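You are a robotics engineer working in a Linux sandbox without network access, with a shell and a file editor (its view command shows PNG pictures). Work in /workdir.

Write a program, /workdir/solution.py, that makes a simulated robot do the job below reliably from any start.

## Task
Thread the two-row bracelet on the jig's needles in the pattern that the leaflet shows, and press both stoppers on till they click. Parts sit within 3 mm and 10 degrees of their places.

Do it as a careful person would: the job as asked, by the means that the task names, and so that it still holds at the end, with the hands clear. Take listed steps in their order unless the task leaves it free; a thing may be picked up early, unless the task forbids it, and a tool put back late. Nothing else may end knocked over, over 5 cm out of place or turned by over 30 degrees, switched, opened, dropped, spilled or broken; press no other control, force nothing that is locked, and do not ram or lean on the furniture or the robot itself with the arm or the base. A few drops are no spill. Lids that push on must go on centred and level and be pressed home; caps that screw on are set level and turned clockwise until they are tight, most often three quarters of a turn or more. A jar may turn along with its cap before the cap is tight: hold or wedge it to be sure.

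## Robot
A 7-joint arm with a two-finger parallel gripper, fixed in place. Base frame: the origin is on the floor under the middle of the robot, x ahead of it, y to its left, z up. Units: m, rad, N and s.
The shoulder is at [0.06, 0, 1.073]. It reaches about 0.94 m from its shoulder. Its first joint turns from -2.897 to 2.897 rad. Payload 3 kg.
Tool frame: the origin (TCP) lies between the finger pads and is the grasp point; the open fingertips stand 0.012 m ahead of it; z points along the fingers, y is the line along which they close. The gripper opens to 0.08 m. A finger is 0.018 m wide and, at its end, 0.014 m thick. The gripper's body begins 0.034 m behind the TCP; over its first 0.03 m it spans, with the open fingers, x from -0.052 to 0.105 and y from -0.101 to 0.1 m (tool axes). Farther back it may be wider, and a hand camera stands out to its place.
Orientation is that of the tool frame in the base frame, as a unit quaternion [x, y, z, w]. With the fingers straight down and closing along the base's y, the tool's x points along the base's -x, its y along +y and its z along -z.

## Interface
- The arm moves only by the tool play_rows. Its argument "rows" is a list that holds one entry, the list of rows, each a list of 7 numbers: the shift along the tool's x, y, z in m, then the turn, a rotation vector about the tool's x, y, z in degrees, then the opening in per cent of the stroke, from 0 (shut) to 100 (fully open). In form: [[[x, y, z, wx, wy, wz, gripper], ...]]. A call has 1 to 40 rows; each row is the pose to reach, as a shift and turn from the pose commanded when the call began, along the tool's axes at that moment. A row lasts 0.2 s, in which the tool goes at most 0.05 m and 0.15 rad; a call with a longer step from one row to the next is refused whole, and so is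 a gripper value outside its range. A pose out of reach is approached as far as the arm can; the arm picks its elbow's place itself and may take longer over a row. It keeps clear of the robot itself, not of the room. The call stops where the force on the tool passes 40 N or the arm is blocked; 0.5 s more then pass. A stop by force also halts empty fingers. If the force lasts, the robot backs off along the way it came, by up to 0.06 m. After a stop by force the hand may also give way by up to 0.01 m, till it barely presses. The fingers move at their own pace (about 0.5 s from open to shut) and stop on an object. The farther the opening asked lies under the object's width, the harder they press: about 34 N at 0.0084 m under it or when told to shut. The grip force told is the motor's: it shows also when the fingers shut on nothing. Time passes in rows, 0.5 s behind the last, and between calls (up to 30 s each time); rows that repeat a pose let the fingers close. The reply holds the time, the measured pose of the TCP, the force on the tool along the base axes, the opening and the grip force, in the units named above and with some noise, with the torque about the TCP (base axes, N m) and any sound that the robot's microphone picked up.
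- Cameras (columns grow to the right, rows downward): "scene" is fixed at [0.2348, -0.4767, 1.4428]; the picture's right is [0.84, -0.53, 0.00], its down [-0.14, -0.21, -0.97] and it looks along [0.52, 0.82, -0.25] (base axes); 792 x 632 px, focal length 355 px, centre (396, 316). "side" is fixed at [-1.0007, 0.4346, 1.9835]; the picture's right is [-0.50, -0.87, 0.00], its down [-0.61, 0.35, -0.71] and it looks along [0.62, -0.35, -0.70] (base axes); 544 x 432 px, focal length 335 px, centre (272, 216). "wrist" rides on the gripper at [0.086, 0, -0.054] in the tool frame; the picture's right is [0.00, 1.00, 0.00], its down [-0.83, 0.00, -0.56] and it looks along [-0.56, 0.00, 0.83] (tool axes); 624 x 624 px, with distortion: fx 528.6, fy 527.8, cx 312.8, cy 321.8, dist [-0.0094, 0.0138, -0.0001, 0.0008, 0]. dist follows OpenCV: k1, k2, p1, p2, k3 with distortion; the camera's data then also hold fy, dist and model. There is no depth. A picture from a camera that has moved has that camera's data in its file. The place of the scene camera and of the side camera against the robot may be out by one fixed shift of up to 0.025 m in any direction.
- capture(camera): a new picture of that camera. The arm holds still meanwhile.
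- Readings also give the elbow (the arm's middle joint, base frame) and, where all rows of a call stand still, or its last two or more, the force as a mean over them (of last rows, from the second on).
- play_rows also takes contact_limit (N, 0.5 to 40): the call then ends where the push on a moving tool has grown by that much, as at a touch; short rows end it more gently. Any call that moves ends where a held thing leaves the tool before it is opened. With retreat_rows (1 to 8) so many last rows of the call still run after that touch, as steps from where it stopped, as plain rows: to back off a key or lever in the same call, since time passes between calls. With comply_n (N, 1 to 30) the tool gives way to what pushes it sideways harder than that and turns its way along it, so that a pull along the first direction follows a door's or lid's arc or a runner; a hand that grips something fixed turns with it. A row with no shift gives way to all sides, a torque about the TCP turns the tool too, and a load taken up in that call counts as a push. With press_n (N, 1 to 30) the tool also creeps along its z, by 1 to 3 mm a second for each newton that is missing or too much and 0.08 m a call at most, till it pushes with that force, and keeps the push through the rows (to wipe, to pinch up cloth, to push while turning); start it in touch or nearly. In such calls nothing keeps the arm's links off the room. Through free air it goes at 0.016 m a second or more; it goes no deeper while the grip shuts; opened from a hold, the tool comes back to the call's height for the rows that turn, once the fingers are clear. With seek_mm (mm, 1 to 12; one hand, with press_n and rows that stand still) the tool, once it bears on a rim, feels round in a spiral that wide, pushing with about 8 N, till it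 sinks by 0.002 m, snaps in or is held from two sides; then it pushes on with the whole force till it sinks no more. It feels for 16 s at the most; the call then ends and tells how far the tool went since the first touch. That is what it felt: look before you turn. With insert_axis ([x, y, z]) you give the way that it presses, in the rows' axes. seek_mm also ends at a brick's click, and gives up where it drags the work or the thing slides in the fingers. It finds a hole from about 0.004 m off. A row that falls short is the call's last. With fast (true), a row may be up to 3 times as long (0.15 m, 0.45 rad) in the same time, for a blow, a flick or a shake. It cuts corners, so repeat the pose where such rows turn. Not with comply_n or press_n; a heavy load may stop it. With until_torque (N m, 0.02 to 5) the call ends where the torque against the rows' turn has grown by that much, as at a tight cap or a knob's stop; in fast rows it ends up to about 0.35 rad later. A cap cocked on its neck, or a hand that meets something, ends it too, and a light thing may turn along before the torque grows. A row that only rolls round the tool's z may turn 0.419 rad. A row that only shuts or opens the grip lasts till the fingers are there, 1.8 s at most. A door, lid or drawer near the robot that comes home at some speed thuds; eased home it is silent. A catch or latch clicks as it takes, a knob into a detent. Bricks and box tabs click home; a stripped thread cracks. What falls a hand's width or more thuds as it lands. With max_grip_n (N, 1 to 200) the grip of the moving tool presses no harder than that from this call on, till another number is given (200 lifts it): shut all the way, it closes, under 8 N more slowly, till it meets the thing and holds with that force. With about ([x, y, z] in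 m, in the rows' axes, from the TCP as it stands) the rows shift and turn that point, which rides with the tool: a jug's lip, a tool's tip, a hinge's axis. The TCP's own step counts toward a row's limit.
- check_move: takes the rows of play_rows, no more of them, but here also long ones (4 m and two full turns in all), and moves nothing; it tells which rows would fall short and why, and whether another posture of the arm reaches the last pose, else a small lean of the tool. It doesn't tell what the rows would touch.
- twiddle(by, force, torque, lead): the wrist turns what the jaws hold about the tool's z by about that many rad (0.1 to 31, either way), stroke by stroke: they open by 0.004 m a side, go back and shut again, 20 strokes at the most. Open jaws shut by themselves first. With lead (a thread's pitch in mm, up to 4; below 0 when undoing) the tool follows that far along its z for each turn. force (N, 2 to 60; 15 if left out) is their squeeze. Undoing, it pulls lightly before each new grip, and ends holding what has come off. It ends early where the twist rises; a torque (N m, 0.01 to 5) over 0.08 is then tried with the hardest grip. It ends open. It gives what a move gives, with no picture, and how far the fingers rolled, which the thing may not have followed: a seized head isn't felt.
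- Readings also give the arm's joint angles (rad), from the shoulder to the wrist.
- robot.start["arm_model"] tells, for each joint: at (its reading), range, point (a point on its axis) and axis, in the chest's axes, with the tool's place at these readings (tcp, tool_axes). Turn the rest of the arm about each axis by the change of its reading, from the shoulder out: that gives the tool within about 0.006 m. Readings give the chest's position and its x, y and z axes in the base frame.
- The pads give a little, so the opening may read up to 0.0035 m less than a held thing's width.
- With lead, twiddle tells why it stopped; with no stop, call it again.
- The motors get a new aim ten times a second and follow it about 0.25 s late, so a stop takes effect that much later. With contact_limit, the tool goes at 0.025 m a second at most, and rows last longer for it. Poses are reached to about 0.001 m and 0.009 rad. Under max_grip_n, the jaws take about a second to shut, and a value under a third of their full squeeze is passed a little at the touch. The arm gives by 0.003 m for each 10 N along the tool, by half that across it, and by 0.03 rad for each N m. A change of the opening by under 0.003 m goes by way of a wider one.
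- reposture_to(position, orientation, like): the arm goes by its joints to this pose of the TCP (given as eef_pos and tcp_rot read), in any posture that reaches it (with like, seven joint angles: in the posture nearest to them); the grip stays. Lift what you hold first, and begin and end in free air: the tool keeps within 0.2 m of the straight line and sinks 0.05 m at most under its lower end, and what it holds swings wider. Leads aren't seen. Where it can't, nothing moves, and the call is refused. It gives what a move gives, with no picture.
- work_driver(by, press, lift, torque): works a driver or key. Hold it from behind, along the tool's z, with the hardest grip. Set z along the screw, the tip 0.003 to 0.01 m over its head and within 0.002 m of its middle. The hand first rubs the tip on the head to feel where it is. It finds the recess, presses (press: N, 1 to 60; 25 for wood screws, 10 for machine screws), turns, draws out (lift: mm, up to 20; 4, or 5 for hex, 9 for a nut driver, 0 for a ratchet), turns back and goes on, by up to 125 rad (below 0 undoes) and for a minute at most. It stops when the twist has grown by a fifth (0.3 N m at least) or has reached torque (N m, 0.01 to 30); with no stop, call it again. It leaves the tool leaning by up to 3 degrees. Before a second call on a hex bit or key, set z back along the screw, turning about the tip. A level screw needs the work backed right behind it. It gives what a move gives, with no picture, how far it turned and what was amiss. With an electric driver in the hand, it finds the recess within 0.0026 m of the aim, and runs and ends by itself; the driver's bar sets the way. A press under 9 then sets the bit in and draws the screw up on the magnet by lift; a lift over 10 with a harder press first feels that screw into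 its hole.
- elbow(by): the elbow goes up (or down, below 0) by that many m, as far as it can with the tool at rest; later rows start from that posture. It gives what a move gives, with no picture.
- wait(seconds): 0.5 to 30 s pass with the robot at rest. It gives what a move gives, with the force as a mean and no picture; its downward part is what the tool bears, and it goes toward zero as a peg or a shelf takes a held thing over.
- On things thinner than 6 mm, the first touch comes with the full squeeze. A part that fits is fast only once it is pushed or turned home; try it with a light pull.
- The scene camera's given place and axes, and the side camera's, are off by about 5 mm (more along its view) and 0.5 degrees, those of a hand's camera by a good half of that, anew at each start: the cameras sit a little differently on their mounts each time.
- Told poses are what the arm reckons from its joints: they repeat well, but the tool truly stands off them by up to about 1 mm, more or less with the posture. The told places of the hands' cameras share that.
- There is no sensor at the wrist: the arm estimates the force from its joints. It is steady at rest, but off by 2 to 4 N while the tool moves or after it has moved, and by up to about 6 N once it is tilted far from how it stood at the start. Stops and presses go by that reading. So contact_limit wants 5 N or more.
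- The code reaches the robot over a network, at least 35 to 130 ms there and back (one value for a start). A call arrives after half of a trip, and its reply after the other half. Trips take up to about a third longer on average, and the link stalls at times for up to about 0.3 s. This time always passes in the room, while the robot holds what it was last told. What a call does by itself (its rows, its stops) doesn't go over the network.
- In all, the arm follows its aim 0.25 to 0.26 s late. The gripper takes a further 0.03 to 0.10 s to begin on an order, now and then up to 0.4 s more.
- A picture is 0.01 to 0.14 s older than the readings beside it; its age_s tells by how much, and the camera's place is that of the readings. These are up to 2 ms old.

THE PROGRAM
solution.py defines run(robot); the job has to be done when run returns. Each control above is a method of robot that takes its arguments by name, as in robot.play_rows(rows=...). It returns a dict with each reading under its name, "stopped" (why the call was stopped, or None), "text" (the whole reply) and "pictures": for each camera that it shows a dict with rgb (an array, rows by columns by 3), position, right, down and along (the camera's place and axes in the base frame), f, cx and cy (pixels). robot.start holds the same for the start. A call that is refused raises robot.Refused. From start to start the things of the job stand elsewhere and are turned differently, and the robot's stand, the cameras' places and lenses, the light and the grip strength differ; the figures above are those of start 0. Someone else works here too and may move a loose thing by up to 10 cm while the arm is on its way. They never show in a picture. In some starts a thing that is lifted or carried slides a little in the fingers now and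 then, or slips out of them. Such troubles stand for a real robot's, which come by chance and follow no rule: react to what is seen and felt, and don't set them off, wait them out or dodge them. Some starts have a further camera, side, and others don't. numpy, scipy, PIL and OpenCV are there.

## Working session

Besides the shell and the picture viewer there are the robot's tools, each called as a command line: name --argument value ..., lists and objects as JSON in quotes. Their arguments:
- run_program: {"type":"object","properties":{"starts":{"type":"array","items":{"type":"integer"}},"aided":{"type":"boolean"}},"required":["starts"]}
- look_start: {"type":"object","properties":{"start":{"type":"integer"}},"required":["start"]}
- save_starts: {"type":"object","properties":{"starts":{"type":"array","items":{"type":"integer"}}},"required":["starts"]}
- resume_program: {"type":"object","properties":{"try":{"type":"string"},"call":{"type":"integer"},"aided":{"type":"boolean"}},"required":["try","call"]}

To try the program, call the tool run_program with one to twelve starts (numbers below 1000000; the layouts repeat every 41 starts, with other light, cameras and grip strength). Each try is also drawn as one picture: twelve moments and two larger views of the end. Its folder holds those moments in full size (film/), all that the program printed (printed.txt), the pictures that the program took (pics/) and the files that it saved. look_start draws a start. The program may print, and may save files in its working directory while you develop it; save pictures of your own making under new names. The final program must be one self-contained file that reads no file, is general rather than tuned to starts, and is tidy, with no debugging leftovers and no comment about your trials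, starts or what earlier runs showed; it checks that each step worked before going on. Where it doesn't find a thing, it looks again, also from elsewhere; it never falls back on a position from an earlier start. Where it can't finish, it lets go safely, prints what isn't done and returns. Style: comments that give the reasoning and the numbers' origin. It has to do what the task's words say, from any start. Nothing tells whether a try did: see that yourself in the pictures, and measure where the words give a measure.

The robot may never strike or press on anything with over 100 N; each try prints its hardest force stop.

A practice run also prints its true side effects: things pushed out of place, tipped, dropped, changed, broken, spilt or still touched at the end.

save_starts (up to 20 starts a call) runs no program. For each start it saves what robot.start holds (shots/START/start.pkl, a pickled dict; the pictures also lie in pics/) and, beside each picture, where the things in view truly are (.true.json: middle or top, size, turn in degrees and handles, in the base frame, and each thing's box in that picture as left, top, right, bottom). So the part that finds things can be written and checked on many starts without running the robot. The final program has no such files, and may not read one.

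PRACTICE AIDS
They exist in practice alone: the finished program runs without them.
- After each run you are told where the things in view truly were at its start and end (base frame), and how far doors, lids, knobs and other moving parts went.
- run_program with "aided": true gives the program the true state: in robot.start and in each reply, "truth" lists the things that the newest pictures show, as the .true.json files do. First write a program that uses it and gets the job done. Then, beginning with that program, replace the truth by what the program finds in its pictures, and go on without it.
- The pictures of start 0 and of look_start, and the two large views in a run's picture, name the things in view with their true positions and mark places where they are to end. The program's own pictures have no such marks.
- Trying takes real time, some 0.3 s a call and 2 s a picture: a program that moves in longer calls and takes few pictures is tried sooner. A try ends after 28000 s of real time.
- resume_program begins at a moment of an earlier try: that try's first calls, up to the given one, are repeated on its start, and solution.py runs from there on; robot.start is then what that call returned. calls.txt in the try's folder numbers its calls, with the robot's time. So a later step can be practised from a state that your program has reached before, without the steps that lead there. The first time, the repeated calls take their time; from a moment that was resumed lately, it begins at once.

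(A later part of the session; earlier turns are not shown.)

```bash
cd /workdir && cat src/h_job.py
```

```text
# ---------------------------------------------------------------------------------------------------------------------
# The job

LOOK_HEIGHT = 100 * MM  # from this far over a grasp, the camera sees the part and its neighbours past the fingers
TOUCH, BUMP = 6, 8  # contact limits in N; the force reading is off by up to 4 N while the tool moves
PRESS = 28  # N; a stopper clicks under 20 N, and the robot's own stop is at 40 N


class Unfinished(Exception):
    """The job cannot go on; the message tells why."""


class Job:
    """`held` is the part in the fingers, with its pose in the tool frame. `middles` collects where along the closing
    line the camera has seen held parts, which is where the fingers truly meet. `panel` is the leaflet's step."""

    def __init__(self, robot):
        self.arm, self.room, self.held = Arm(robot), None, None
        self.panel, self.surveys, self.middles, self.undone = 2, 0, [], []

    # Getting about

    def over_jig(self, yaw, pitch=0, back=0.0, height=TRAVEL):
        yaw += self.room.yaw
        return pose(apply(self.room.jig, UP * height) + back * hand(yaw)[:, 0], hand(yaw, pitch))

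    def sight(self, point, rotation, distance, row=-0.1):
        """The tool pose that shows a point of the jig frame from this distance, `row` focal lengths below the
        picture's middle. The fingers cover the picture's lower part."""
        mount = self.arm.mount
        ray = rotation @ mount[:3, :3] @ [0, row, 1] / np.hypot(row, 1)
        return pose(apply(self.room.jig, point) - distance * ray - rotation @ mount[:3, 3], rotation)

    def rest(self):
        """A pose over the jig with the 0.2 m of free air all round that a change of posture may need."""
        azimuth = heading(self.room.jig[:3, 3] - SHOULDER)
        return pose(SHOULDER * [1, 1, 0] + turn("z", azimuth) @ [0.51, 0, self.room.table + 0.34], hand(azimuth, 20))

    def cross(self, target, via=()):
        """Through `via`, then up, across above the needles and down. Near a wall or the end of the arm's reach, the
        hand first draws in toward the jig and turns there."""
        arm, room = self.arm, self.room

        def lifted(frame):
            return raised(frame, max(0, room.table + TRAVEL - frame[2, 3]))

        def inward(frame):
            way = (room.jig[:3, 3] - frame[:3, 3]) * [1, 1, 0]
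            return shifted(frame, way * min(1, 0.1 / max(np.linalg.norm(way), MM)))

        start, end = lifted(via[-1] if via else arm.aim), lifted(target)
        direct = np.array(between(start, end, 0.02))
        wanted = min(0.03, room.hand_wall_gap(np.array([start, end])).min() - 2 * MM)
        cramped = room.hand_wall_gap(direct).min() < wanted or reach_margin(direct).min() < 2 * MM
        if arm.move(*via, start, *([inward(start), inward(end)] if cramped else []), end, target):
            return True
        # A stretched arm cannot rise straight up; far from the needles it may rise at a slant.
        stuck = "stretched" in arm.reply["text"] and room.off_jig(arm.aim) > 0.25
        return stuck and arm.move(inward(raised(arm.aim, 0.01)), inward(lifted(arm.aim)), end, target)

    def straighten(self):
        """The arm picks its own posture, and twists when it works close to its base. This undoes that."""
        arm, rest = self.arm, self.rest()
        if not self.cross(rest):
            arm.move(raised(arm.aim, rest[2, 3] - arm.aim[2, 3]))
        if arm.aim[2, 3] > rest[2, 3] - 0.05:
            arm.raise_elbow()
            arm.untwist(rest)

    def travel(self, target, via=()):
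        """Tells whether the hand has arrived, with room left in the first joint (which ends at 2.897 rad)."""
        arrived = self.cross(target, via)
        if abs(self.arm.joints[0]) < 2.75:
            return arrived
        trace("CORNERED", self.arm.joints)  # DEV
        self.straighten()
        return self.cross(target)

    # Getting to know the table

    def find_jig(self):
        """Sweeps the camera round the front of the robot, high over everything, till the jig shows twice."""
        arm = self.arm

        def stand(azimuth, radius, pitch):
            return pose(turn("z", azimuth) @ [radius, 0, TABLE_GUESS + 0.43], hand(azimuth, pitch))

        # The arm may start twisted beside the robot's camera mast, where rows would wind it further, or even behind it.
        if not arm.untwist(stand(0.6 * heading(arm.aim[:3, 3]), 0.45, 8)) and arm.aim[0, 3] < SHOULDER[0]:
            arm.unhook()
        for radius, pitch in ((0.45, 8), (0.40, 0), (0.5, 16)):
            for azimuth in (15, 50, -25, -50, 0, 35, 70):
                arm.move(*[stand(a, radius, pitch) for a in np.linspace(heading(arm.aim[:3, 3]), azimuth, 5)[1:]])
                jig = spot_jig(arm.look())
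                if jig is None:
                    continue
                self.room = Room(jig)
                arm.move(self.sight([0, 0, 0], hand(self.room.yaw, 20), 0.4))
                if np.isfinite(mark_pixels(arm.look(), jig)[:, 0]).sum() >= 4:
                    return
                self.room = None
        raise Unfinished("the jig was not found")

    def calibrate(self):
        """The camera's told seat is off by some 3 mm. Seen from several yaws, leans and heights, the marks give both
        that error and the needles' place; tells whether they agree. The mat round the plate gives the light's colour.
        """
        arm, jig, sightings, mat = self.arm, self.room.jig, [], []
        ring = rectangle(PLATE + 40 * MM, 0, 4 * MM)
        for stand in ((0, 20, 0, 0.36), (0,), (-60,), (55,), (170,), (125,), (90, -20, 0.08), (90, 25, -0.07, 0.225),
                      (90,)):
            self.travel(self.over_jig(*stand))
            view = arm.look()
            sightings.append((view, mark_pixels(view, jig)))
            jig, arm.fix, _ = fit_jig(sightings, jig, True)  # at once, as a half turn would double the seat's error
            pixels = view.project(apply(jig, ring))
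            mat.append(view.sample(pixels[None])[0][view.free(pixels) > 0])
        # With the seat known, all marks are sought once more, which mends any that were mistaken at first.
        for view, _ in sightings:
            view.frame = view.told @ arm.fix
        sightings = [(view, mark_pixels(view, jig)) for view, _ in sightings]
        jig, arm.fix, miss = fit_jig(sightings, jig, True)
        trace("jig", jig[:3, 3], heading(jig[:3, 0]), miss, [int(np.isfinite(m[:, 0]).sum()) for _, m in sightings])  # DEV
        self.room = Room(jig, np.median(np.concatenate(mat), 0))
        return miss < 1.5 and np.isfinite([marks for _, marks in sightings]).mean() > 0.5

    def read_pattern(self):
        """Looks at the leaflet's middle from far enough to see all of it, and if need be from other angles."""
        for pitch, distance in ((-15, 0.45), (-22, 0.47), (-8, 0.45)):
            self.travel(self.sight([0.26, 0, 0.12], hand(self.room.yaw, pitch), distance, -0.12))
            steps = read_leaflet(self.arm.look(), self.room.jig)
            if steps is not None:
                return steps
        raise Unfinished("the leaflet could not be read")

    def survey(self):
        """Maps trays and parts from five overlapping views along the table. Each further survey looks from other
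        places, and also round the foot of the stack."""
        room, views = self.room, []
        x, shift = ((-0.015, 0), (0.03, 0.07), (-0.06, -0.07))[self.surveys % 3]
        self.surveys += 1
        self.arm.jaw = STROKE
        for y in np.linspace(-0.38, 0.38, 5) + shift:
            # The camera leans 34 degrees in the hand, so the first pitch that fits looks down most steeply.
            stands = np.array([self.sight([x, y, 0], hand(room.yaw, pitch), 0.39) for pitch in (24, 16, 8, 0, -8, -16)])
            fit = (reach_margin(stands) > 0.01) & (room.hand_wall_gap(stands) > 0.02)
            if fit.any():
                self.travel(stands[fit.argmax()])
                views.append(self.arm.look())
        for yaw in (-60, 125) if self.surveys > 1 else ():
            self.travel(self.over_jig(yaw))
            views.append(self.arm.look())
        trays = find_trays(views, room.jig, room.white)
        room.trays = trays if len(trays) >= len(room.trays) else room.trays
        for view in views:
            update_parts(view, room)

    def check(self, part, strict=True):
        """Looks from where the hand is; tells whether the part is still there. Unless `strict`, it is taken to be
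        there if this view does not show its place."""
        update_parts(self.arm.look(3), self.room, part if strict else None)
        trace("seen", part in self.room.parts, self.room.local(part.at) * 1e3, round(part.support, 2), round(part.bore, 2), part.upright)  # DEV
        return part in self.room.parts

    # Fetching a part

    def drag(self, plan):
        """The dragging finger may hide the part from the camera, so it is the touch that tells whether it is there."""
        arm, part, planned = self.arm, plan.part, plan.part.at.copy()
        arm.jaw = plan.jaw
        if not self.travel(raised(plan.frame, 70 * MM)) or not self.check(part, strict=False):
            return
        touch = shifted(plan.frame, part.at - planned)
        if np.linalg.norm(part.at - planned) > 6 * MM or not arm.move(raised(touch, 20 * MM)):
            return
        # A stretched arm gives 4 mm before the touch is felt; the thinnest part is 8 mm high.
        arm.move(raised(touch, -6.5 * MM), stride=3 * MM, contact_limit=TOUCH)
        touched = -5 * MM < arm.aim[2, 3] - touch[2, 3] < 6 * MM  # at about the height of the part's top
        if touched:
            pressed = raised(arm.aim, -1.5 * MM)  # 5 N more, by the arm's give
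            arm.play([pressed])
            arm.move(shifted(pressed, plan.shift), stride=5 * MM, contact_limit=20)
            part.at[:] += 0.85 * (arm.aim[:3, 3] - pressed[:3, 3]) * [1, 1, 0]  # it lags a little behind the finger
            part.failures = 0
        arm.move(raised(arm.aim, 70 * MM))
        self.check(part, strict=not touched)

    def approach(self, grasp):
        """Goes over the part and plans the grasp anew from that close view; None if it is gone or out of reach."""
        self.arm.jaw = grasp.jaw
        if not self.travel(raised(grasp.frame, LOOK_HEIGHT)) or not self.check(grasp.part):
            return None
        grasp = plan_grasp(self.room, grasp.part, grasp)
        trace("plan", grasp.info if grasp else "REPLAN")  # DEV
        return grasp

    def straddle(self, grasp):
        """Lowers the open fingers round the part. Returns it as seen between them, or None if it is not there."""
        arm = self.arm
        arm.jaw = grasp.jaw
        if not arm.move(raised(grasp.frame, 22 * MM)):  # just over the tallest part
            return None
        # The last rows are short, so that the lagging arm does not overshoot on to the floor.
        steps = [raised(grasp.frame, height * MM) for height in (4, 2, 1, 0)]
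        if not arm.move(*steps, stride=6 * MM, contact_limit=BUMP):
            trace("BLOCK", round((arm.aim[2, 3] - grasp.frame[2, 3]) * 1e3, 1))  # DEV
            if arm.aim[2, 3] - grasp.frame[2, 3] > 2.5 * MM:  # a finger stands on something; lower, it is the floor
                return None
            arm.move(raised(arm.aim, MM))
        if not grasp.part.trusted:
            return grasp.part.copy()
        # Along the pads, the view from above was the better one. This one adds the height and the closing line.
        view = arm.look(0)
        seen = settle(view, grasp.part.copy(), [0, MM, 1.2 * MM, 0, 0, 0], level_axes(view.tool), doubt=DOUBT)
        there = seen.support > 0.3 and np.linalg.norm(seen.at - grasp.part.at) < 2.2 * MM
        trace("down" if there else "BLOCK gone", (seen.at - grasp.part.at) @ level_axes(view.tool) * 1e3, round(seen.support, 2))  # DEV
        return seen if there else None

    def measure_held(self, part, endwise):
        """Finds how the part, still on the table, sits in the shut fingers. Closing centres it between the pads and
        squares a bar; it may also creep along them or ride up, which look alike from the camera's slant."""
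        view = self.arm.look(0)
        axes = level_axes(view.tool)
        part.at[:] += axes[:, 1] * (np.median(self.middles or 0) - axes[:, 1] @ (part.at - view.tool[:3, 3]))
        before = part.at.copy()  # DEV
        if part.kind in BARS:  # flat sides stay down, and creep as they are squared
            skew = 0 if endwise else wrap(heading(axes[:, 0]) - heading(part.frame[:3, 0]), 180)
            part.frame[:3, :3] = turn("z", skew) @ part.frame[:3, :3]
            settle(view, part, [2.5 * MM, 0.3 * MM, 0, 0, 0, 0.08 * endwise], axes)
        elif part.kind in BEADS:  # a bead rides up by a fraction of a millimetre; what looks like more is creep
            highest = part.at[2] + 0.7 * MM
            settle(view, part, [0, 0.3 * MM, 2 * MM, 0, 0, 0], axes, doubt=DOUBT)
            part.at[:] = view.on_level(view.project(part.at), min(part.at[2], highest))
        else:  # a black stopper shows no edge against the black pads, so it is taken to be in their middle
            settle(view, part, [0, 0, 2 * MM, 0, 0, 0], axes, doubt=DOUBT)
        self.held = Part(part.kind, inverse(view.tool) @ part.frame)
        if part.kind != "stopper":
            self.middles.append(self.held.at[1])
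        LOG[-1][1]["held"] = self.held.frame.copy()  # DEV
        trace("shut", self.held.at * 1e3, "moved", (part.at - before) @ axes * 1e3, round(part.support, 2), round(part.bore, 2))  # DEV

    def pick(self, grasp):
        """Tells whether the part is now in the fingers and ready for its needle."""
        arm, part = self.arm, self.straddle(grasp)
        if part is None:
            return False
        if not -3.5 * MM < arm.grip(0) - grasp.width < 1.5 * MM:  # the pads give by up to 3.5 mm
            trace("BLOCK width", arm.opening)  # DEV
            arm.grip(grasp.jaw)
            return False
        self.room.parts.remove(grasp.part)
        if grasp.part.trusted:
            self.measure_held(part, grasp.width > 30 * MM)
        else:
            self.held = Part(part.kind, inverse(arm.measured()) @ part.frame)
            self.put_down()
        return self.held is not None

    def holding(self):
        """Whether the part is still there. The thinnest is 8 mm, so fingers under half of that have lost it."""
        if self.held is not None and self.arm.opening < 4 * MM:
            trace("RELEASED by itself", self.held.kind)  # DEV
            self.room.toppled.add(self.held.kind)
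            self.held = None
        return self.held is not None

    def release(self):
        self.arm.grip(self.arm.opening + 10 * MM)
        self.held = None

    def put_down(self):
        """Sets the held part on a free spot, feeling for the table."""
        arm, room, held = self.arm, self.room, self.held
        plan = plan_rest(room, held)
        trace("SET DOWN", held.kind, room.local(plan.frame[:3, 3]) * 1e3, round(plan.cost, 1))  # DEV
        above = raised(plan.frame, 15 * MM)
        way = low_way(room, arm.aim, [above]) if arm.aim[2, 3] < room.table + CARRY else []
        if not (arm.move(*way, above) if way else self.travel(above)) and self.holding():
            self.travel(above)
        if not self.holding():
            return
        arm.move(raised(arm.aim, plan.frame[2, 3] - arm.aim[2, 3] - 3 * MM), stride=4 * MM, contact_limit=TOUCH)
        arm.move(raised(arm.aim, 0.7 * MM))  # takes the load off before the fingers open
        spot = apply(arm.aim, held.at)
        yaw = heading((arm.aim @ held.frame)[:3, 0]) if held.kind in BARS else 0
        self.release()
        arm.move(raised(arm.aim, 40 * MM))
        spot[2] = room.floor(spot) + held.size[2] / 2
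        room.parts.append(Part(held.kind, pose(spot, turn("z", yaw))))
        room.toppled.add(held.kind)

    def choose(self, kind, prefer_grasp):
        """The cheapest grasp or drag on any part of this kind, or None."""
        parts = [part for part in self.room.parts if part.kind == kind]
        plans = list(filter(None, (plan_grasp(self.room, part) for part in parts)))
        for plan in plans:
            plan.cost += 3 * plan.part.failures
        if all(plan.cost > AWKWARD for plan in plans) and not (plans and prefer_grasp):
            plans += filter(None, (plan_drag(self.room, part) for part in parts))
        return min(plans, key=lambda plan: plan.cost, default=None)

    def fetch(self, kind):
        """Gets a part of this kind into the fingers. If none is found, the table is surveyed again, from the second
        time on also for parts that have fallen over."""
        for search in range(6):
            if search > 1:
                self.room.toppled.add(kind)
            if search:
                trace("RESURVEY", kind)  # DEV
                self.survey()
            for attempt in range(5):
                if abs(self.arm.joints[2]) > 0.9:  # the plans take the elbow to be up, with the third joint near 0
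                    self.straighten()
                plan = self.choose(kind, prefer_grasp=attempt == 3)  # three drags may have brought nothing
                if plan is None:
                    break
                plan.part.failures += 1
                if plan.shift is not None:
                    trace("SHIFT", kind, self.room.local(plan.part.at) * 1e3, plan.shift @ self.room.jig[:3, :3] * 1e3)  # DEV
                    self.drag(plan)
                    continue
                trace("FETCH", kind, self.room.local(plan.part.at) * 1e3, plan.info)  # DEV
                plan = self.approach(plan)
                if plan and self.pick(plan):
                    return
        raise Unfinished(f"no {kind} part could be picked up")

    # Threading

    def follow_slide(self):
        """Looks whether the part has slid down in the fingers, or a bar has swung or, held by its ends, come square.
        Changes within the error of that look (1.3 mm, 0.06 rad) are ignored, as the first measurement had the table
        to go by."""
        held, view = self.held, self.arm.look(0)
        LOG[-1][1]["held"] = held.frame.copy()  # DEV
        bar = held.kind in BARS
        spread = [0, 0, 2.5 * MM, 0, 0.04 * bar, 0.08 * (bar and abs(held.frame[1, 0]) > 0.7)]
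        seen = settle(view, Part(held.kind, view.tool @ held.frame), spread, level_axes(view.tool), doubt=DOUBT)
        now = inverse(view.tool) @ seen.frame
        swing = Rotation.from_matrix(now[:3, :3] @ held.frame[:3, :3].T).magnitude()
        trace("above", (now[:3, 3] - held.at) * 1e3, round(np.degrees(swing), 1))  # DEV
        if np.linalg.norm(now[:3, 3] - held.at) > 1.3 * MM or swing > 0.06:
            trace("SLID")  # DEV
            held.frame = now

    def enter(self, y):
        """Carries the held part over its needle and leads it down; tells whether the needle went in. If not, it is
        tried again, at last to either side along the pads, where the part's place is known least well."""
        arm, room, held = self.arm, self.room, self.held
        depth = min(THREAD_DEPTH, NEEDLE_TIP - room.stack - 2.5 * MM)
        for attempt, shift in enumerate(np.array([0, 0, -1.5, 1.5]) * MM):
            hover = raised(threading_pose(room, held, y), 8 * MM)
            nearby = np.linalg.norm(arm.aim[:3, 3] - hover[:3, 3]) < 0.02 and arm.aim[2, 3] > hover[2, 3] - 4 * MM
            via = plan_carry(room, arm.aim, hover) if attempt == 0 else []
            trace("carry", room.local(via[-1][:3, 3]) * 1e3 if via else None)  # DEV
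            arrived = nearby or self.travel(hover, via)
            if not self.holding():
                return False
            if not arrived:
                continue
            self.follow_slide()
            level = threading_pose(room, held, y)
            level = shifted(level, shift * level_axes(level)[:, 0])
            if not arm.move(raised(level, 3 * MM)):
                continue
            arm.move(raised(level, -depth), stride=4 * MM, contact_limit=BUMP)
            if level[2, 3] - arm.aim[2, 3] > 4.5 * MM:  # more than a miss can pass by the give of arm and pads
                return True
            trace("MISS", round(shift * 1e3, 1), round((level[2, 3] - arm.aim[2, 3]) * 1e3, 1))  # DEV
            arm.move(raised(level, 8 * MM))
        return False

    def press(self, reach):
        """Goes down a millimetre (3 N, by the arm's give) at a time till it clicks, then takes the load off."""
        arm, start, clicks = self.arm, self.arm.aim, self.arm.clicks
        for depth in np.arange(MM, reach, MM):
            if not arm.play([raised(start, -depth)]) or arm.clicks > clicks or arm.reply["ft_force"][2] > PRESS:
                break
        arm.play([raised(arm.aim, max(0, arm.measured()[2, 3] - arm.aim[2, 3]))])

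    def press_from_above(self, y):
        """Presses a stopper with the shut fingertips, for when it slides in the grip before it clicks."""
        arm, room = self.arm, self.room
        top = apply(room.jig, [0, y, room.stack + SIZE["stopper"][2] + MM])
        touch = pose(top + UP * TIP_AHEAD, hand(room.yaw + 90))
        arm.move(raised(arm.aim, 25 * MM))
        arm.jaw = 0
        if self.travel(raised(touch, 12 * MM)):
            arm.move(raised(touch, -2 * MM), stride=3 * MM, contact_limit=TOUCH)
            self.press(11 * MM)

    def in_place(self, kind, y):
        """Looks from the front, and if need be from two more sides, for the part on top of the stack."""
        arm, room = self.arm, self.room
        arm.move(raised(arm.aim, max(0, room.table + TRAVEL - arm.aim[2, 3])))
        arm.jaw = STROKE
        distance = 0.16 + 0.8 * (STACK_TOP - room.stack)  # the nearest that keeps the fingers above the needles
        for yaw, pitch in ((0, -15), (30, 0), (-30, -5)):
            self.travel(self.sight([0, 0, room.stack], hand(room.yaw + yaw, pitch), distance))
            view = arm.look()
            part = Part(kind, room.jig @ pose([0, y, room.stack + SIZE.get(kind, BEAD_SIZE)[2] / 2], turn("z", 90)))
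            LOG[-1][1]["part"] = part.frame.copy()  # DEV
            height, part.holes = part.at[2], []  # the needles hide the holes
            settle(view, part, [0, 0.5 * MM, 1.2 * MM, 0, 0, 0], room.jig[:3, :3], doubt=DOUBT)
            gaps = shade(view, part, room.white)
            coloured = gaps[kind] < 0.45 or nearest(gaps) == kind
            trace("placed", kind, round((part.at[2] - height) * 1e3, 1), round(part.support, 2), round(gaps[kind], 2))  # DEV
            if part.support > 0.38 and coloured and abs(part.at[2] - height) < 3.5 * MM:  # under half the thinnest part
                return True
        return False

    def thread(self, y):
        """Puts the held part on the needle at `y`; tells whether it is on. Beads and bars slide down by themselves
        when let go; a stopper is pressed till its click is heard."""
        arm, kind, clicks = self.arm, self.held.kind, self.arm.clicks

        def unclicked():
            return kind == "stopper" and arm.clicks == clicks

        entered = self.enter(y)
        if self.holding() and not entered:
            self.put_down()
            return False
        if self.holding():
            if unclicked():
                self.press(13 * MM)
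                trace("CLICK" if arm.clicks > clicks else "NOCLICK")  # DEV
            self.release()
        elif self.room.off_jig(arm.aim) > 0.05:  # lost on the way; lost over the needles, it may have gone on
            return False
        if not self.in_place(kind, y) and (kind != "stopper" or unclicked()):
            trace("NOT PLACED")  # DEV
            self.room.toppled.add(kind)
            return False
        for _ in range(2):
            if unclicked():
                self.press_from_above(y)
                trace("RECLICK", arm.clicks - clicks)  # DEV
        if unclicked():
            self.undone.append("a stopper is on its needle but did not click")
        return True

    def build(self):
        self.find_jig()
        if not (self.calibrate() or self.calibrate()):
            raise Unfinished("the jig's marks do not agree between the views")
        steps = self.read_pattern()
        self.survey()
        LOG[0][1].update(jig=self.room.jig, white=self.room.white, trays=self.room.trays)  # DEV
        for left, right in steps:
            for kind, y in [(left, 0.0)] if left in BARS else [(left, PITCH / 2), (right, -PITCH / 2)]:
                for _ in range(6):
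                    self.fetch(kind)
                    if self.thread(y):
                        break
                    self.survey()  # a fallen part may also have knocked others aside
                else:
                    raise Unfinished(f"the {kind} part would not go on its needle")
            self.room.stack += SIZE.get(left, BEAD_SIZE)[2]
            self.panel += 1

    def withdraw(self):
        """Sets down whatever is still held and lifts the hand clear."""
        if self.room is not None:
            if self.holding():
                self.put_down()
            self.travel(self.rest())


def run(robot):
    job = Job(robot)
    try:
        job.build()
    except (Unfinished, robot.Refused) as reason:
        job.undone.append(f"the leaflet's steps from number {job.panel} on, because {reason}")
    job.withdraw()
    if job.undone:
        print("Not done: " + "; ".join(job.undone))
    else:
        print("The bracelet is threaded as the leaflet shows, and both stoppers have clicked.")
```

```bash
cd /workdir && cat src/a_base.py src/b_see.py
```

```text
"""Threads the two-row bracelet that the leaflet shows on the jig's needles and presses both stoppers home.

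All seeing is done with the wrist camera: the holes leave under a millimetre of play, and the fixed cameras are known
to 25 mm only. The program finds the jig, calibrates the camera on it, reads the leaflet and maps the parts. Then each
part is looked at from close by, gripped, measured in the fingers, slid on its needle and checked on the stack.

Lengths are in metres and angles in degrees unless noted. A pose is a 4 x 4 matrix, by default in the base frame.
The jig frame stands on the table under the middle of the plate, with x toward the leaflet and y toward the left row.
Sizes and colours of the jig, parts, trays and leaflet are measured from camera pictures of them.
"""
from functools import cached_property

import cv2
import numpy as np
from scipy import ndimage
from scipy.optimize import least_squares
from scipy.spatial.transform import Rotation

MM = 1e-3
UP = np.array([0.0, 0.0, 1.0])

# From the robot's description.
SHOULDER = np.array([0.06, 0.0, 1.073])
STROKE = 80 * MM
TIP_HALF, TIP_AHEAD = 9 * MM, 12 * MM  # half a finger's width; how far its end stands ahead of the TCP

TABLE_GUESS = 0.74  # sets the scale of the first search only; the fit of the jig gives the true height
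PLATE = np.array([80, 120, 14]) * MM
BLOCK = np.array([22, 48, 6]) * MM
# The plate's four screw heads, and the white dot that tells its left from its right.
MARKS = np.array([[-30, 50, 15.4], [-30, -50, 15.4], [30, 50, 15.4], [30, -50, 15.4], [-18, 34, 14.3]]) * MM
MARK_RADII = np.array([4, 4, 4, 4, 6]) * MM
PITCH = 20 * MM  # between the needles, and between a bar's holes
NEEDLE_TIP, STACK_FOOT, STACK_TOP = 171 * MM, 20 * MM, 161 * MM  # heights; the stoppers sit on STACK_TOP


# ---------------------------------------------------------------------------------------------------------------------
# Poses

def turn(axis, degrees):
    return Rotation.from_euler(axis, degrees, degrees=True).as_matrix()


def pose(position=(0, 0, 0), rotation=np.eye(3)):
    out = np.eye(4)
    out[:3, :3], out[:3, 3] = rotation, position
    return out


def inverse(frame):
    return pose(-frame[:3, :3].T @ frame[:3, 3], frame[:3, :3].T)


def apply(frame, points):
    return np.asarray(points) @ frame[:3, :3].T + frame[:3, 3]


def shifted(frame, shift):
    return pose(frame[:3, 3] + shift, frame[:3, :3])


def raised(frame, height):
    return shifted(frame, height * UP)


def hand(yaw, pitch=0.0):
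    """The tool's rotation with the fingers down. It leans only about the closing line, so both tips stay level."""
    return turn("z", yaw) @ turn("y", 180 + pitch)


def level_axes(tool):
    """Axes along the pads, along the closing line and up."""
    return np.c_[np.cross(tool[:3, 1], UP), tool[:3, 1], UP]


def heading(vector):
    return np.degrees(np.arctan2(vector[1], vector[0]))


def wrap(degrees, period=360):
    return (degrees + period / 2) % period - period / 2


def split_yaw(frame):
    """A tool pose's yaw and its remaining lean. The yaw is counted about the middle of the last joint's range, which
    lies 45 degrees from the arm's plane, so that a turn from one yaw to another never crosses that joint's end."""
    quat = Rotation.from_matrix(frame[:3, :3] @ hand(0).T).as_quat()
    middle = heading(frame[:3, 3]) + 45
    yaw = middle + wrap(2 * np.degrees(np.arctan2(quat[2], quat[3])) - middle)
    return yaw, Rotation.from_matrix(hand(yaw).T @ frame[:3, :3]).as_rotvec()


def between(start, end, stride):
    """Poses along a straight line, at most `stride` and 0.125 rad apart (a row may turn 0.15 rad)."""
    (yaw0, lean0), (yaw1, lean1) = split_yaw(start), split_yaw(end)
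    angle = np.hypot(np.radians(yaw1 - yaw0), np.linalg.norm(lean1 - lean0))
    count = int(max(1, np.ceil(np.linalg.norm(end[:3, 3] - start[:3, 3]) / stride), np.ceil(angle / 0.125)))
    return [pose(start[:3, 3] + t * (end[:3, 3] - start[:3, 3]),
                 hand(yaw0 + t * (yaw1 - yaw0)) @ Rotation.from_rotvec(lean0 + t * (lean1 - lean0)).as_matrix())
            for t in np.arange(1, count + 1) / count]


# ---------------------------------------------------------------------------------------------------------------------
# Pictures

def edge_field(rgb, blur, floor):
    """Per pixel, the edge direction as cosine and sine of twice its angle (so either side may be the brighter one),
    and the edge's strength. Gradients are taken relative to the local brightness, which cancels light and colour
    cast; those under `floor` count as grain and fade out."""
    smooth, level = cv2.GaussianBlur(rgb, (0, 0), blur), 8 * (cv2.GaussianBlur(rgb, (0, 0), 6) + 12)
    du, dv = cv2.Sobel(smooth, -1, 1, 0) / level, cv2.Sobel(smooth, -1, 0, 1) / level
    uu, vv, uv = (du * du).sum(-1), (dv * dv).sum(-1), (du * dv).sum(-1)
    power = uu + vv + floor ** 2
    return np.dstack([(uu - vv) / power, 2 * uv / power, (power / floor ** 2) ** 0.25])


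def colour_gaps(rgb, white, palette):
    """How far a colour is from each of a palette's, which are shares of the red, green and blue of `white`, a pale
    surface in the same light. Brightness counts little, since shadows change it and leave the hue. An over-exposed
    channel may truly be higher than it reads."""
    gaps = {}
    for kind, shares in palette.items():
        excess = np.log((rgb + 4) / (white + 4) / shares)
        excess[rgb > 245] = excess.max()
        gaps[kind] = np.linalg.norm([*np.diff(excess), 0.3 * excess.mean()])
    return gaps


def nearest(gaps, among=None):
    return min(among or gaps, key=gaps.get)


class View:
    """A picture with its camera model and a mask of the pixels that nothing known covers.
    `fix` is how the camera truly sits against its told pose."""

    def __init__(self, picture, fix):
        self.rgb = np.asarray(picture["rgb"], np.float32)
        axes = np.array([picture["right"], picture["down"], picture["along"]], float).T
        self.told = pose(picture["position"], Rotation.from_matrix(axes).as_matrix())
        self.frame = self.told @ fix
        self.lens = np.array([[picture["f"], 0, picture["cx"]],
                              [0, picture.get("fy", picture["f"]), picture["cy"]], [0, 0, 1.0]])
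        self.dist = np.array(picture.get("dist", np.zeros(5)), float)
        self.open = np.pad(np.ones(np.subtract(self.rgb.shape[:2], 4), np.float32), 2)

    @cached_property
    def edges(self):
        return edge_field(self.rgb, 1.1, 0.03)

    def cover(self, points, margin):
        """Masks the convex body with these corners, and `margin` pixels round it."""
        local = apply(inverse(self.frame), points)
        if (local[:, 2] > 0.01).any():
            hull = cv2.convexHull(self.pixels(local).astype(np.int32))
            cv2.fillConvexPoly(self.open, hull, 0)
            cv2.polylines(self.open, [hull], True, 0, 2 * margin + 1)

    def free(self, pixels):
        return self.sample(pixels.reshape(-1, *pixels.shape[-2:]), self.open).reshape(pixels.shape[:-1])

    def pixels(self, local):
        """OpenCV's lens model, for points in the camera's frame. Points far outside the picture are clipped."""
        depth = np.maximum(local[..., 2], 1e-3)
        x, y = np.clip(local[..., 0] / depth, -1.5, 1.5), np.clip(local[..., 1] / depth, -1.5, 1.5)
        k1, k2, p1, p2, k3 = self.dist
        r2 = x * x + y * y
        gain = 1 + r2 * (k1 + r2 * (k2 + r2 * k3))
        u = x * gain + 2 * p1 * x * y + p2 * (r2 + 2 * x * x)
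        v = y * gain + p1 * (r2 + 2 * y * y) + 2 * p2 * x * y
        return np.stack([u * self.lens[0, 0] + self.lens[0, 2], v * self.lens[1, 1] + self.lens[1, 2]], -1)

    def project(self, points):
        return self.pixels(apply(inverse(self.frame), points))

    def on_level(self, pixel, height):
        """Where a pixel's ray meets the level plane at this height."""
        flat = cv2.undistortPoints(np.asarray(pixel, float).reshape(1, 1, 2), self.lens, self.dist)
        ray, eye = self.frame[:3, :3] @ np.r_[flat.ravel(), 1], self.frame[:3, 3]
        return eye + ray * (height - eye[2]) / ray[2]

    def sample(self, pixels, image=None):
        image = self.rgb if image is None else image
        grid = np.asarray(pixels, np.float32)
        return cv2.remap(image, grid[..., 0], grid[..., 1], cv2.INTER_LINEAR, borderMode=cv2.BORDER_REPLICATE)

    def flatten(self, frame, xs, ys):
        """The xy plane of `frame` without perspective (rows along xs), and which of its points are in the picture."""
        grid = np.stack([*np.meshgrid(xs, ys, indexing="ij"), np.zeros((len(xs), len(ys)))], -1)
        pixels = self.project(apply(frame, grid))
        return self.sample(pixels), ((pixels >= 0) & (pixels <= np.subtract(self.rgb.shape[1::-1], 1))).all(-1)


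# ---------------------------------------------------------------------------------------------------------------------
# The jig

def jig_template(yaw, step):
    """The jig from above: pale mat, brown plate, grey block and bright marks."""
    ticks = np.arange(-78 * MM, 78.1 * MM, step / 2)
    grid = np.stack([*np.meshgrid(ticks, ticks, indexing="ij")], -1) @ turn("z", yaw)[:2, :2]
    image = np.full(grid.shape[:2] + (3,), (185, 175, 150), np.float32)
    image[(abs(grid) < PLATE[:2] / 2).all(-1)] = (85, 55, 42)
    image[(abs(grid) < BLOCK[:2] / 2).all(-1)] = (95, 98, 105)
    for mark, radius in zip(MARKS, MARK_RADII):
        image[np.linalg.norm(grid - mark[:2], axis=-1) < radius] = (190, 188, 180)
    return cv2.GaussianBlur(image, (0, 0), 1.5)[::2, ::2]


def tones(rgb):
    """Brightness and redness as logarithms, so that the light only adds a constant, which correlation ignores."""
    log = np.log(rgb + 8)
    return np.dstack([log.mean(-1), 3 * (log[..., 0] - log[..., 1])]).astype(np.float32)


def mark_pixels(view, jig):
    """The pixel of each mark's middle, sought within 6 mm of where `jig` puts it; NaN where it does not show."""
    found = np.full((len(MARKS), 2), np.nan)
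    step = 0.25 * MM
    ticks = np.arange(-11 * MM, 11.1 * MM, step)
    distance = np.hypot(*np.meshgrid(ticks, ticks))
    for index, (mark, radius) in enumerate(zip(MARKS, MARK_RADII)):
        patch, seen = view.flatten(jig @ pose(mark), ticks, ticks)
        blue = patch[..., 2]  # the brown plate is darkest in blue
        ground = np.percentile(blue, 30)
        disc, ring = distance < radius, (distance >= radius) & (distance < radius + 2 * MM)
        kernel = (disc / disc.sum() - ring / ring.sum()).astype(np.float32)
        score = cv2.filter2D(np.minimum(blue / ground, 2.2), -1, kernel, borderType=cv2.BORDER_REPLICATE)
        score[distance > 6 * MM] = 0
        row, column = np.unravel_index(score.argmax(), score.shape)
        near = np.hypot(*np.meshgrid(ticks - ticks[column], ticks - ticks[row])) < radius + 1.5 * MM
        if score.max() < 0.5 or not seen[near].all():
            continue
        # The hull of the bright pixels closes a screw's slot; its area has to be about that of the mark.
        level = (ground + np.percentile(blue[near], 80)) / 2
        moments = cv2.moments(cv2.convexHull(cv2.findNonZero(((blue > level) & near).astype(np.uint8))))
        if 0.6 < moments["m00"] * step ** 2 / (np.pi * radius ** 2) < 1.5:
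            centre = ticks[0] + np.array([moments["m01"], moments["m10"]]) / moments["m00"] * step
            found[index] = view.project(apply(jig, mark + [*centre, 0]))
    return found


def fit_jig(sightings, jig, with_camera):
    """Fits the level jig, and if asked the camera's seat, to marks seen in several views.
    Returns the jig, the camera's fix and the remaining error in pixels."""
    def unpack(x):
        fix = pose(x[4:7], Rotation.from_rotvec(x[7:]).as_matrix()) if with_camera else None
        return jig @ pose(x[:3], turn("z", np.degrees(x[3]))), fix

    def misses(x):
        frame, fix = unpack(x)
        out = []
        for view, marks in sightings:
            camera = view.told @ fix if with_camera else view.frame
            out.append((view.pixels(apply(inverse(camera) @ frame, MARKS)) - marks)[~np.isnan(marks)])
        # The seat is told to within about 4 mm and 0.008 rad; that is weighed against 0.4 px for a mark.
        return np.concatenate(out + [0.4 * x[4:7] / (4 * MM), 0.4 * x[7:] / 0.008])

    fit = least_squares(misses, np.zeros(10 if with_camera else 4), x_scale=MM, loss="soft_l1", f_scale=0.7)
    return *unpack(fit.x), float(np.sqrt(np.mean(fit.fun ** 2)))


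def spot_jig(view):
    """The jig's pose if it is in this view. The template proposes places, and the marks have to confirm one."""
    step = 2 * MM
    middle = view.on_level([312, 260], TABLE_GUESS)  # the middle of what the fingers leave of the picture
    ticks = np.arange(-0.4, 0.4, step)
    flat, seen = view.flatten(pose([*middle[:2], TABLE_GUESS + PLATE[2]]), ticks, ticks)
    image = tones(cv2.GaussianBlur(flat, (0, 0), 0.7))
    half = 39  # of the template's width, in steps
    whole = cv2.erode(seen.astype(np.uint8), np.ones((61, 61), np.uint8))[half:-half, half:-half]
    yaws = np.arange(0, 360, 5)
    scores = np.array([cv2.matchTemplate(image, tones(jig_template(yaw, step)), cv2.TM_CCOEFF_NORMED) * whole
                       for yaw in yaws])
    top = scores.max(0)
    peaks = np.argwhere((top == ndimage.maximum_filter(top, 25)) & (top > 0.55))
    for row, column in sorted(peaks, key=lambda peak: -top[tuple(peak)])[:4]:
        place = [middle[0] + ticks[row + half], middle[1] + ticks[column + half], TABLE_GUESS]
        for yaw in yaws[scores[:, row, column].argmax()] + np.array([0, 180]):  # only the dot tells these apart
            jig = pose(place, turn("z", yaw))
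            marks = mark_pixels(view, jig)
            if np.isfinite(marks[4, 0]) and np.isfinite(marks[:, 0]).sum() >= 4:
                jig, _, miss = fit_jig([(view, marks)], jig, False)
                if miss < 1.5:
                    return jig
    return None


# ---------------------------------------------------------------------------------------------------------------------
# Parts and their outlines. A part's z runs along its hole, a bar's x along its length.

def lathe(profile):
    """Points of a round body, from (radius, height) pairs in mm."""
    angles = np.arange(32) * np.pi / 16
    return np.array([[r * np.cos(a), r * np.sin(a), z] for r, z in profile for a in angles]) * MM


def corners(size):
    return np.array([[x, y, z] for x in (-0.5, 0.5) for y in (-0.5, 0.5) for z in (-0.5, 0.5)]) * size


BARS = ("spacer", "end")
BEADS = ("cream", "orange", "teal", "blue", "pink")
BEAD_SIZE = np.array([17, 17, 14.85]) * MM  # the height is what a bead adds to the stack
BEAD_HULL = lathe([(4.85 + 3.6 * np.cos(a), side * (4.4 + 3.3 * np.sin(a)))
                   for a in np.linspace(0, np.pi / 2, 6) for side in (-1, 1)])
BEAD_RIM = (2.2 * MM, 6.85 * MM)  # radius and height of the hole's visible rim
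SIZE = {"spacer": np.array([39, 12, 8]) * MM, "end": np.array([39, 14, 10]) * MM,
        "stopper": np.array([14, 14, 14]) * MM}
BEVEL = np.array([0.25, 0.15, 0.5]) * MM  # a bar's rounded edges make it look this much smaller
HULL = {"spacer": corners(SIZE["spacer"] - BEVEL), "end": corners(SIZE["end"] - BEVEL),
        "stopper": lathe([(6.2, -7), (7, -6), (7, 5), (5.6, 7)])}  # a stopper's hole is at its lower end only
RIM = {"spacer": (2.35 * MM, 3.8 * MM), "end": (2.35 * MM, 4.8 * MM), "stopper": (2.8 * MM, 6.8 * MM)}
# Colours against the table mat. Blue and pink beads and the plate are listed so that they are not taken for parts.
COLOURS = {"end": (0.93, 0.98, 1.09), "spacer": (1.08, 0.87, 0.37), "stopper": (0.235, 0.25, 0.29),
           "cream": (1.21, 1.19, 1.09), "orange": (1.17, 0.55, 0.27), "teal": (0.24, 0.72, 0.81),
           "blue": (0.25, 0.39, 1.06), "pink": (1.19, 0.65, 0.96), "plate": (0.43, 0.35, 0.33)}
OUTLINE = 64  # points round a part's silhouette
DOUBT = 0.015  # a pull toward the expected pose, just strong enough to decide where the edges say nothing


class Part:
    """A part and its pose. `support` and `bore` tell how well silhouette and holes matched the picture's edges
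    (1 is perfect), `distance` from how far it was seen, `failures` how often it has been tried for."""

    def __init__(self, kind, frame):
        self.kind, self.frame = kind, frame
        self.size, self.hull = SIZE.get(kind, BEAD_SIZE), HULL.get(kind, BEAD_HULL)
        self.holes = [-PITCH / 2, PITCH / 2] if kind in BARS else [0.0]
        self.rim = RIM.get(kind, BEAD_RIM)
        self.support, self.bore, self.distance, self.failures = 0.0, 0.0, np.inf, 0

    def copy(self):
        return Part(self.kind, self.frame.copy())

    @property
    def at(self):
        return self.frame[:3, 3]

    @property
    def upright(self):
        """Beads and bars may have either face up, a stopper only its closed end."""
        return (self.frame[2, 2] if self.kind == "stopper" else abs(self.frame[2, 2])) > 0.999

    @property
    def trusted(self):
        """Whether it may go straight on a needle. Other parts are first set down in the open and looked at anew."""
        return self.upright and self.failures <= 3

    @property
    def height(self):
        return self.size[2] if abs(self.frame[2, 2]) > 0.999 else np.ptp(self.hull @ self.frame[2, :3])

    def outline(self, view):
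        """Points along the silhouette and then the visible hole rims, in the part's frame, and for each point a
        second one a little farther along, which gives the edge's direction."""
        pixels = view.project(apply(self.frame, self.hull)).astype(np.float32)
        order = cv2.convexHull(pixels, returnPoints=False).ravel()
        ring = np.append(order, order[0])
        run = np.r_[0, np.cumsum(np.linalg.norm(np.diff(pixels[ring], axis=0), axis=1) + 1e-6)]
        places = (np.arange(OUTLINE) + 0.5) / OUTLINE * run[-1]
        points = np.stack([np.interp(places, run, c) for c in self.hull[ring].T], -1)
        ahead = np.stack([np.interp((places + run[-1] / 400) % run[-1], run, c) for c in self.hull[ring].T], -1)
        eye = apply(inverse(self.frame), view.frame[:3, 3])
        facing = -eye[2] if self.kind == "stopper" else abs(eye[2])
        angles, radius, level = np.arange(16) * np.pi / 8, self.rim[0], np.full(16, np.sign(eye[2]) * self.rim[1])
        for x in self.holes if facing > 0.3 * np.linalg.norm(eye) else []:  # a rim seen flatter is just a line
            rims = [np.c_[x + radius * np.cos(a), radius * np.sin(a), level] for a in (angles, angles + 0.05)]
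            points, ahead = np.r_[points, rims[0]], np.r_[ahead, rims[1]]
        return points, ahead


def agreement(view, outline, frames):
    """For each pose and outline point: how well the picture's edge runs along it (-1 to 1), and how strong it is."""
    camera = inverse(view.frame) @ frames
    here, ahead = (view.pixels(points @ camera[:, :3, :3].transpose(0, 2, 1) + camera[:, None, :3, 3])
                   for points in outline)
    du, dv = np.moveaxis(ahead - here, -1, 0)
    field = view.sample(here, view.edges)
    along = (field[..., 0] * (dv * dv - du * du) - field[..., 1] * 2 * du * dv) / (du * du + dv * dv + 1e-12)
    return along * view.free(here), field[..., 2]


def settle(view, part, spread, axes, tries=400, doubt=0.0):
    """Moves the part till its outline lies on the picture's edges. `spread` is how uncertain its three shifts and
    three turns (rad) about `axes` are; zero holds one fixed. Poses are drawn at random and the draw narrows on the
    best twelve, which gets past the false edges of shadows and highlights."""
    dice = np.random.default_rng(0)
    spread = np.asarray(spread, float)
    start, used = part.frame, spread > 0
    mean, root = np.zeros(used.sum()), np.eye(used.sum())
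    weights = np.linspace(1, 0.1, 12) ** 2
    for count in (tries, tries // 2, 100, 100, 100, 100):
        draws = mean + dice.standard_normal((count, len(mean))) @ root.T
        six = np.zeros((count, 6))
        six[:, used] = draws * spread[used]
        frames = np.tile(start, (count, 1, 1))
        frames[:, :3, 3] += six[:, :3] @ axes.T
        frames[:, :3, :3] = Rotation.from_rotvec(six[:, 3:] @ axes.T).as_matrix() @ start[:3, :3]
        along, strength = agreement(view, part.outline(view), frames)
        best = np.argsort(doubt * (draws ** 2).sum(1) - (along * strength).mean(1))[:len(weights)]
        mean = np.average(draws[best], 0, weights)
        scatter = np.atleast_2d(np.cov(draws[best].T, aweights=weights))
        root = np.linalg.cholesky(1.3 * scatter + 1e-6 * np.eye(len(mean)))  # widened, or it would narrow too soon
        part.frame = frames[best[0]]
    seen = view.free(view.project(apply(part.frame, part.outline(view)[0])))
    along = agreement(view, part.outline(view), part.frame[None])[0][0]
    part.support = along[:OUTLINE].sum() / max(seen[:OUTLINE].sum(), 24)  # a mostly hidden part cannot score high
    part.bore = along[OUTLINE:].mean() if len(along) > OUTLINE else 0.0
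    return part


def shade(view, part, white):
    """The gaps from all known colours to the part's, which is taken between its middle (the hole) and its edge."""
    rim = view.project(apply(part.frame, part.outline(view)[0][:OUTLINE]))
    middle = rim.mean(0)
    inner = np.stack([middle + (rim - middle) * share for share in (0.5, 0.62, 0.74)])
    colours = view.sample(inner)[view.free(inner) > 0]
    return colour_gaps(np.median(colours, 0) if len(colours) else np.ones(3), white, COLOURS)


def candidates(view, jig):
    """Places where the table shows a ring or a rectangle of a part's size: (is a bar, x, y, yaw, score) in the jig
    frame. The table is flattened at 1 mm a pixel, at about the height of the parts' widest outline."""
    middle = apply(inverse(jig), view.on_level([312, 280], jig[2, 3]))
    xs, ys = np.arange(-0.215, 0.26, MM), middle[1] + np.arange(-0.26, 0.26, MM)
    flat, _ = view.flatten(jig @ pose([0, 0, 9 * MM]), xs, ys)
    field = cv2.GaussianBlur(edge_field(flat, 1.0, 0.04)[..., :2], (0, 0), 1.0)

    def response(points, normals):
        total = 0
        for channel, weights in enumerate((np.cos(2 * normals), np.sin(2 * normals))):
            kernel = np.zeros((49, 49), np.float32)
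            np.add.at(kernel, tuple(np.round(points[:, ::-1] + 24).astype(int).T), weights / len(points))
            total = total + cv2.filter2D(field[..., channel], -1, kernel)
        return total

    # Stopper, bead and bar, each a little over its size, as a slanting view adds some of the side.
    angles = np.arange(60) * np.pi / 30
    rounds = [response(radius * np.c_[np.cos(angles), np.sin(angles)], angles) for radius in (7.5, 9.5)]
    flanks = [[u, v] for u in range(-18, 19) for v in (-7, 7)]
    ends = [[u, v] for u in (-20, 20) for v in np.arange(-5, 5.1, 0.5)]
    facing = np.r_[np.full(len(flanks), np.pi / 2), np.zeros(len(ends))]
    slants = np.arange(0, 180, 10)
    bars = [response(np.array(flanks + ends) @ turn("z", a)[:2, :2].T, facing + np.radians(a)) for a in slants]
    found = []
    for maps, is_bar in ((np.array(rounds), False), (np.array(bars), True)):
        top = maps.max(0)
        for row, column in zip(*np.nonzero((top == ndimage.maximum_filter(top, 13)) & (top > 0.45))):
            yaw = 90 - slants[maps[:, row, column].argmax()] if is_bar else 0
            found.append((is_bar, xs[row], ys[column], yaw, top[row, column]))
    return found
```

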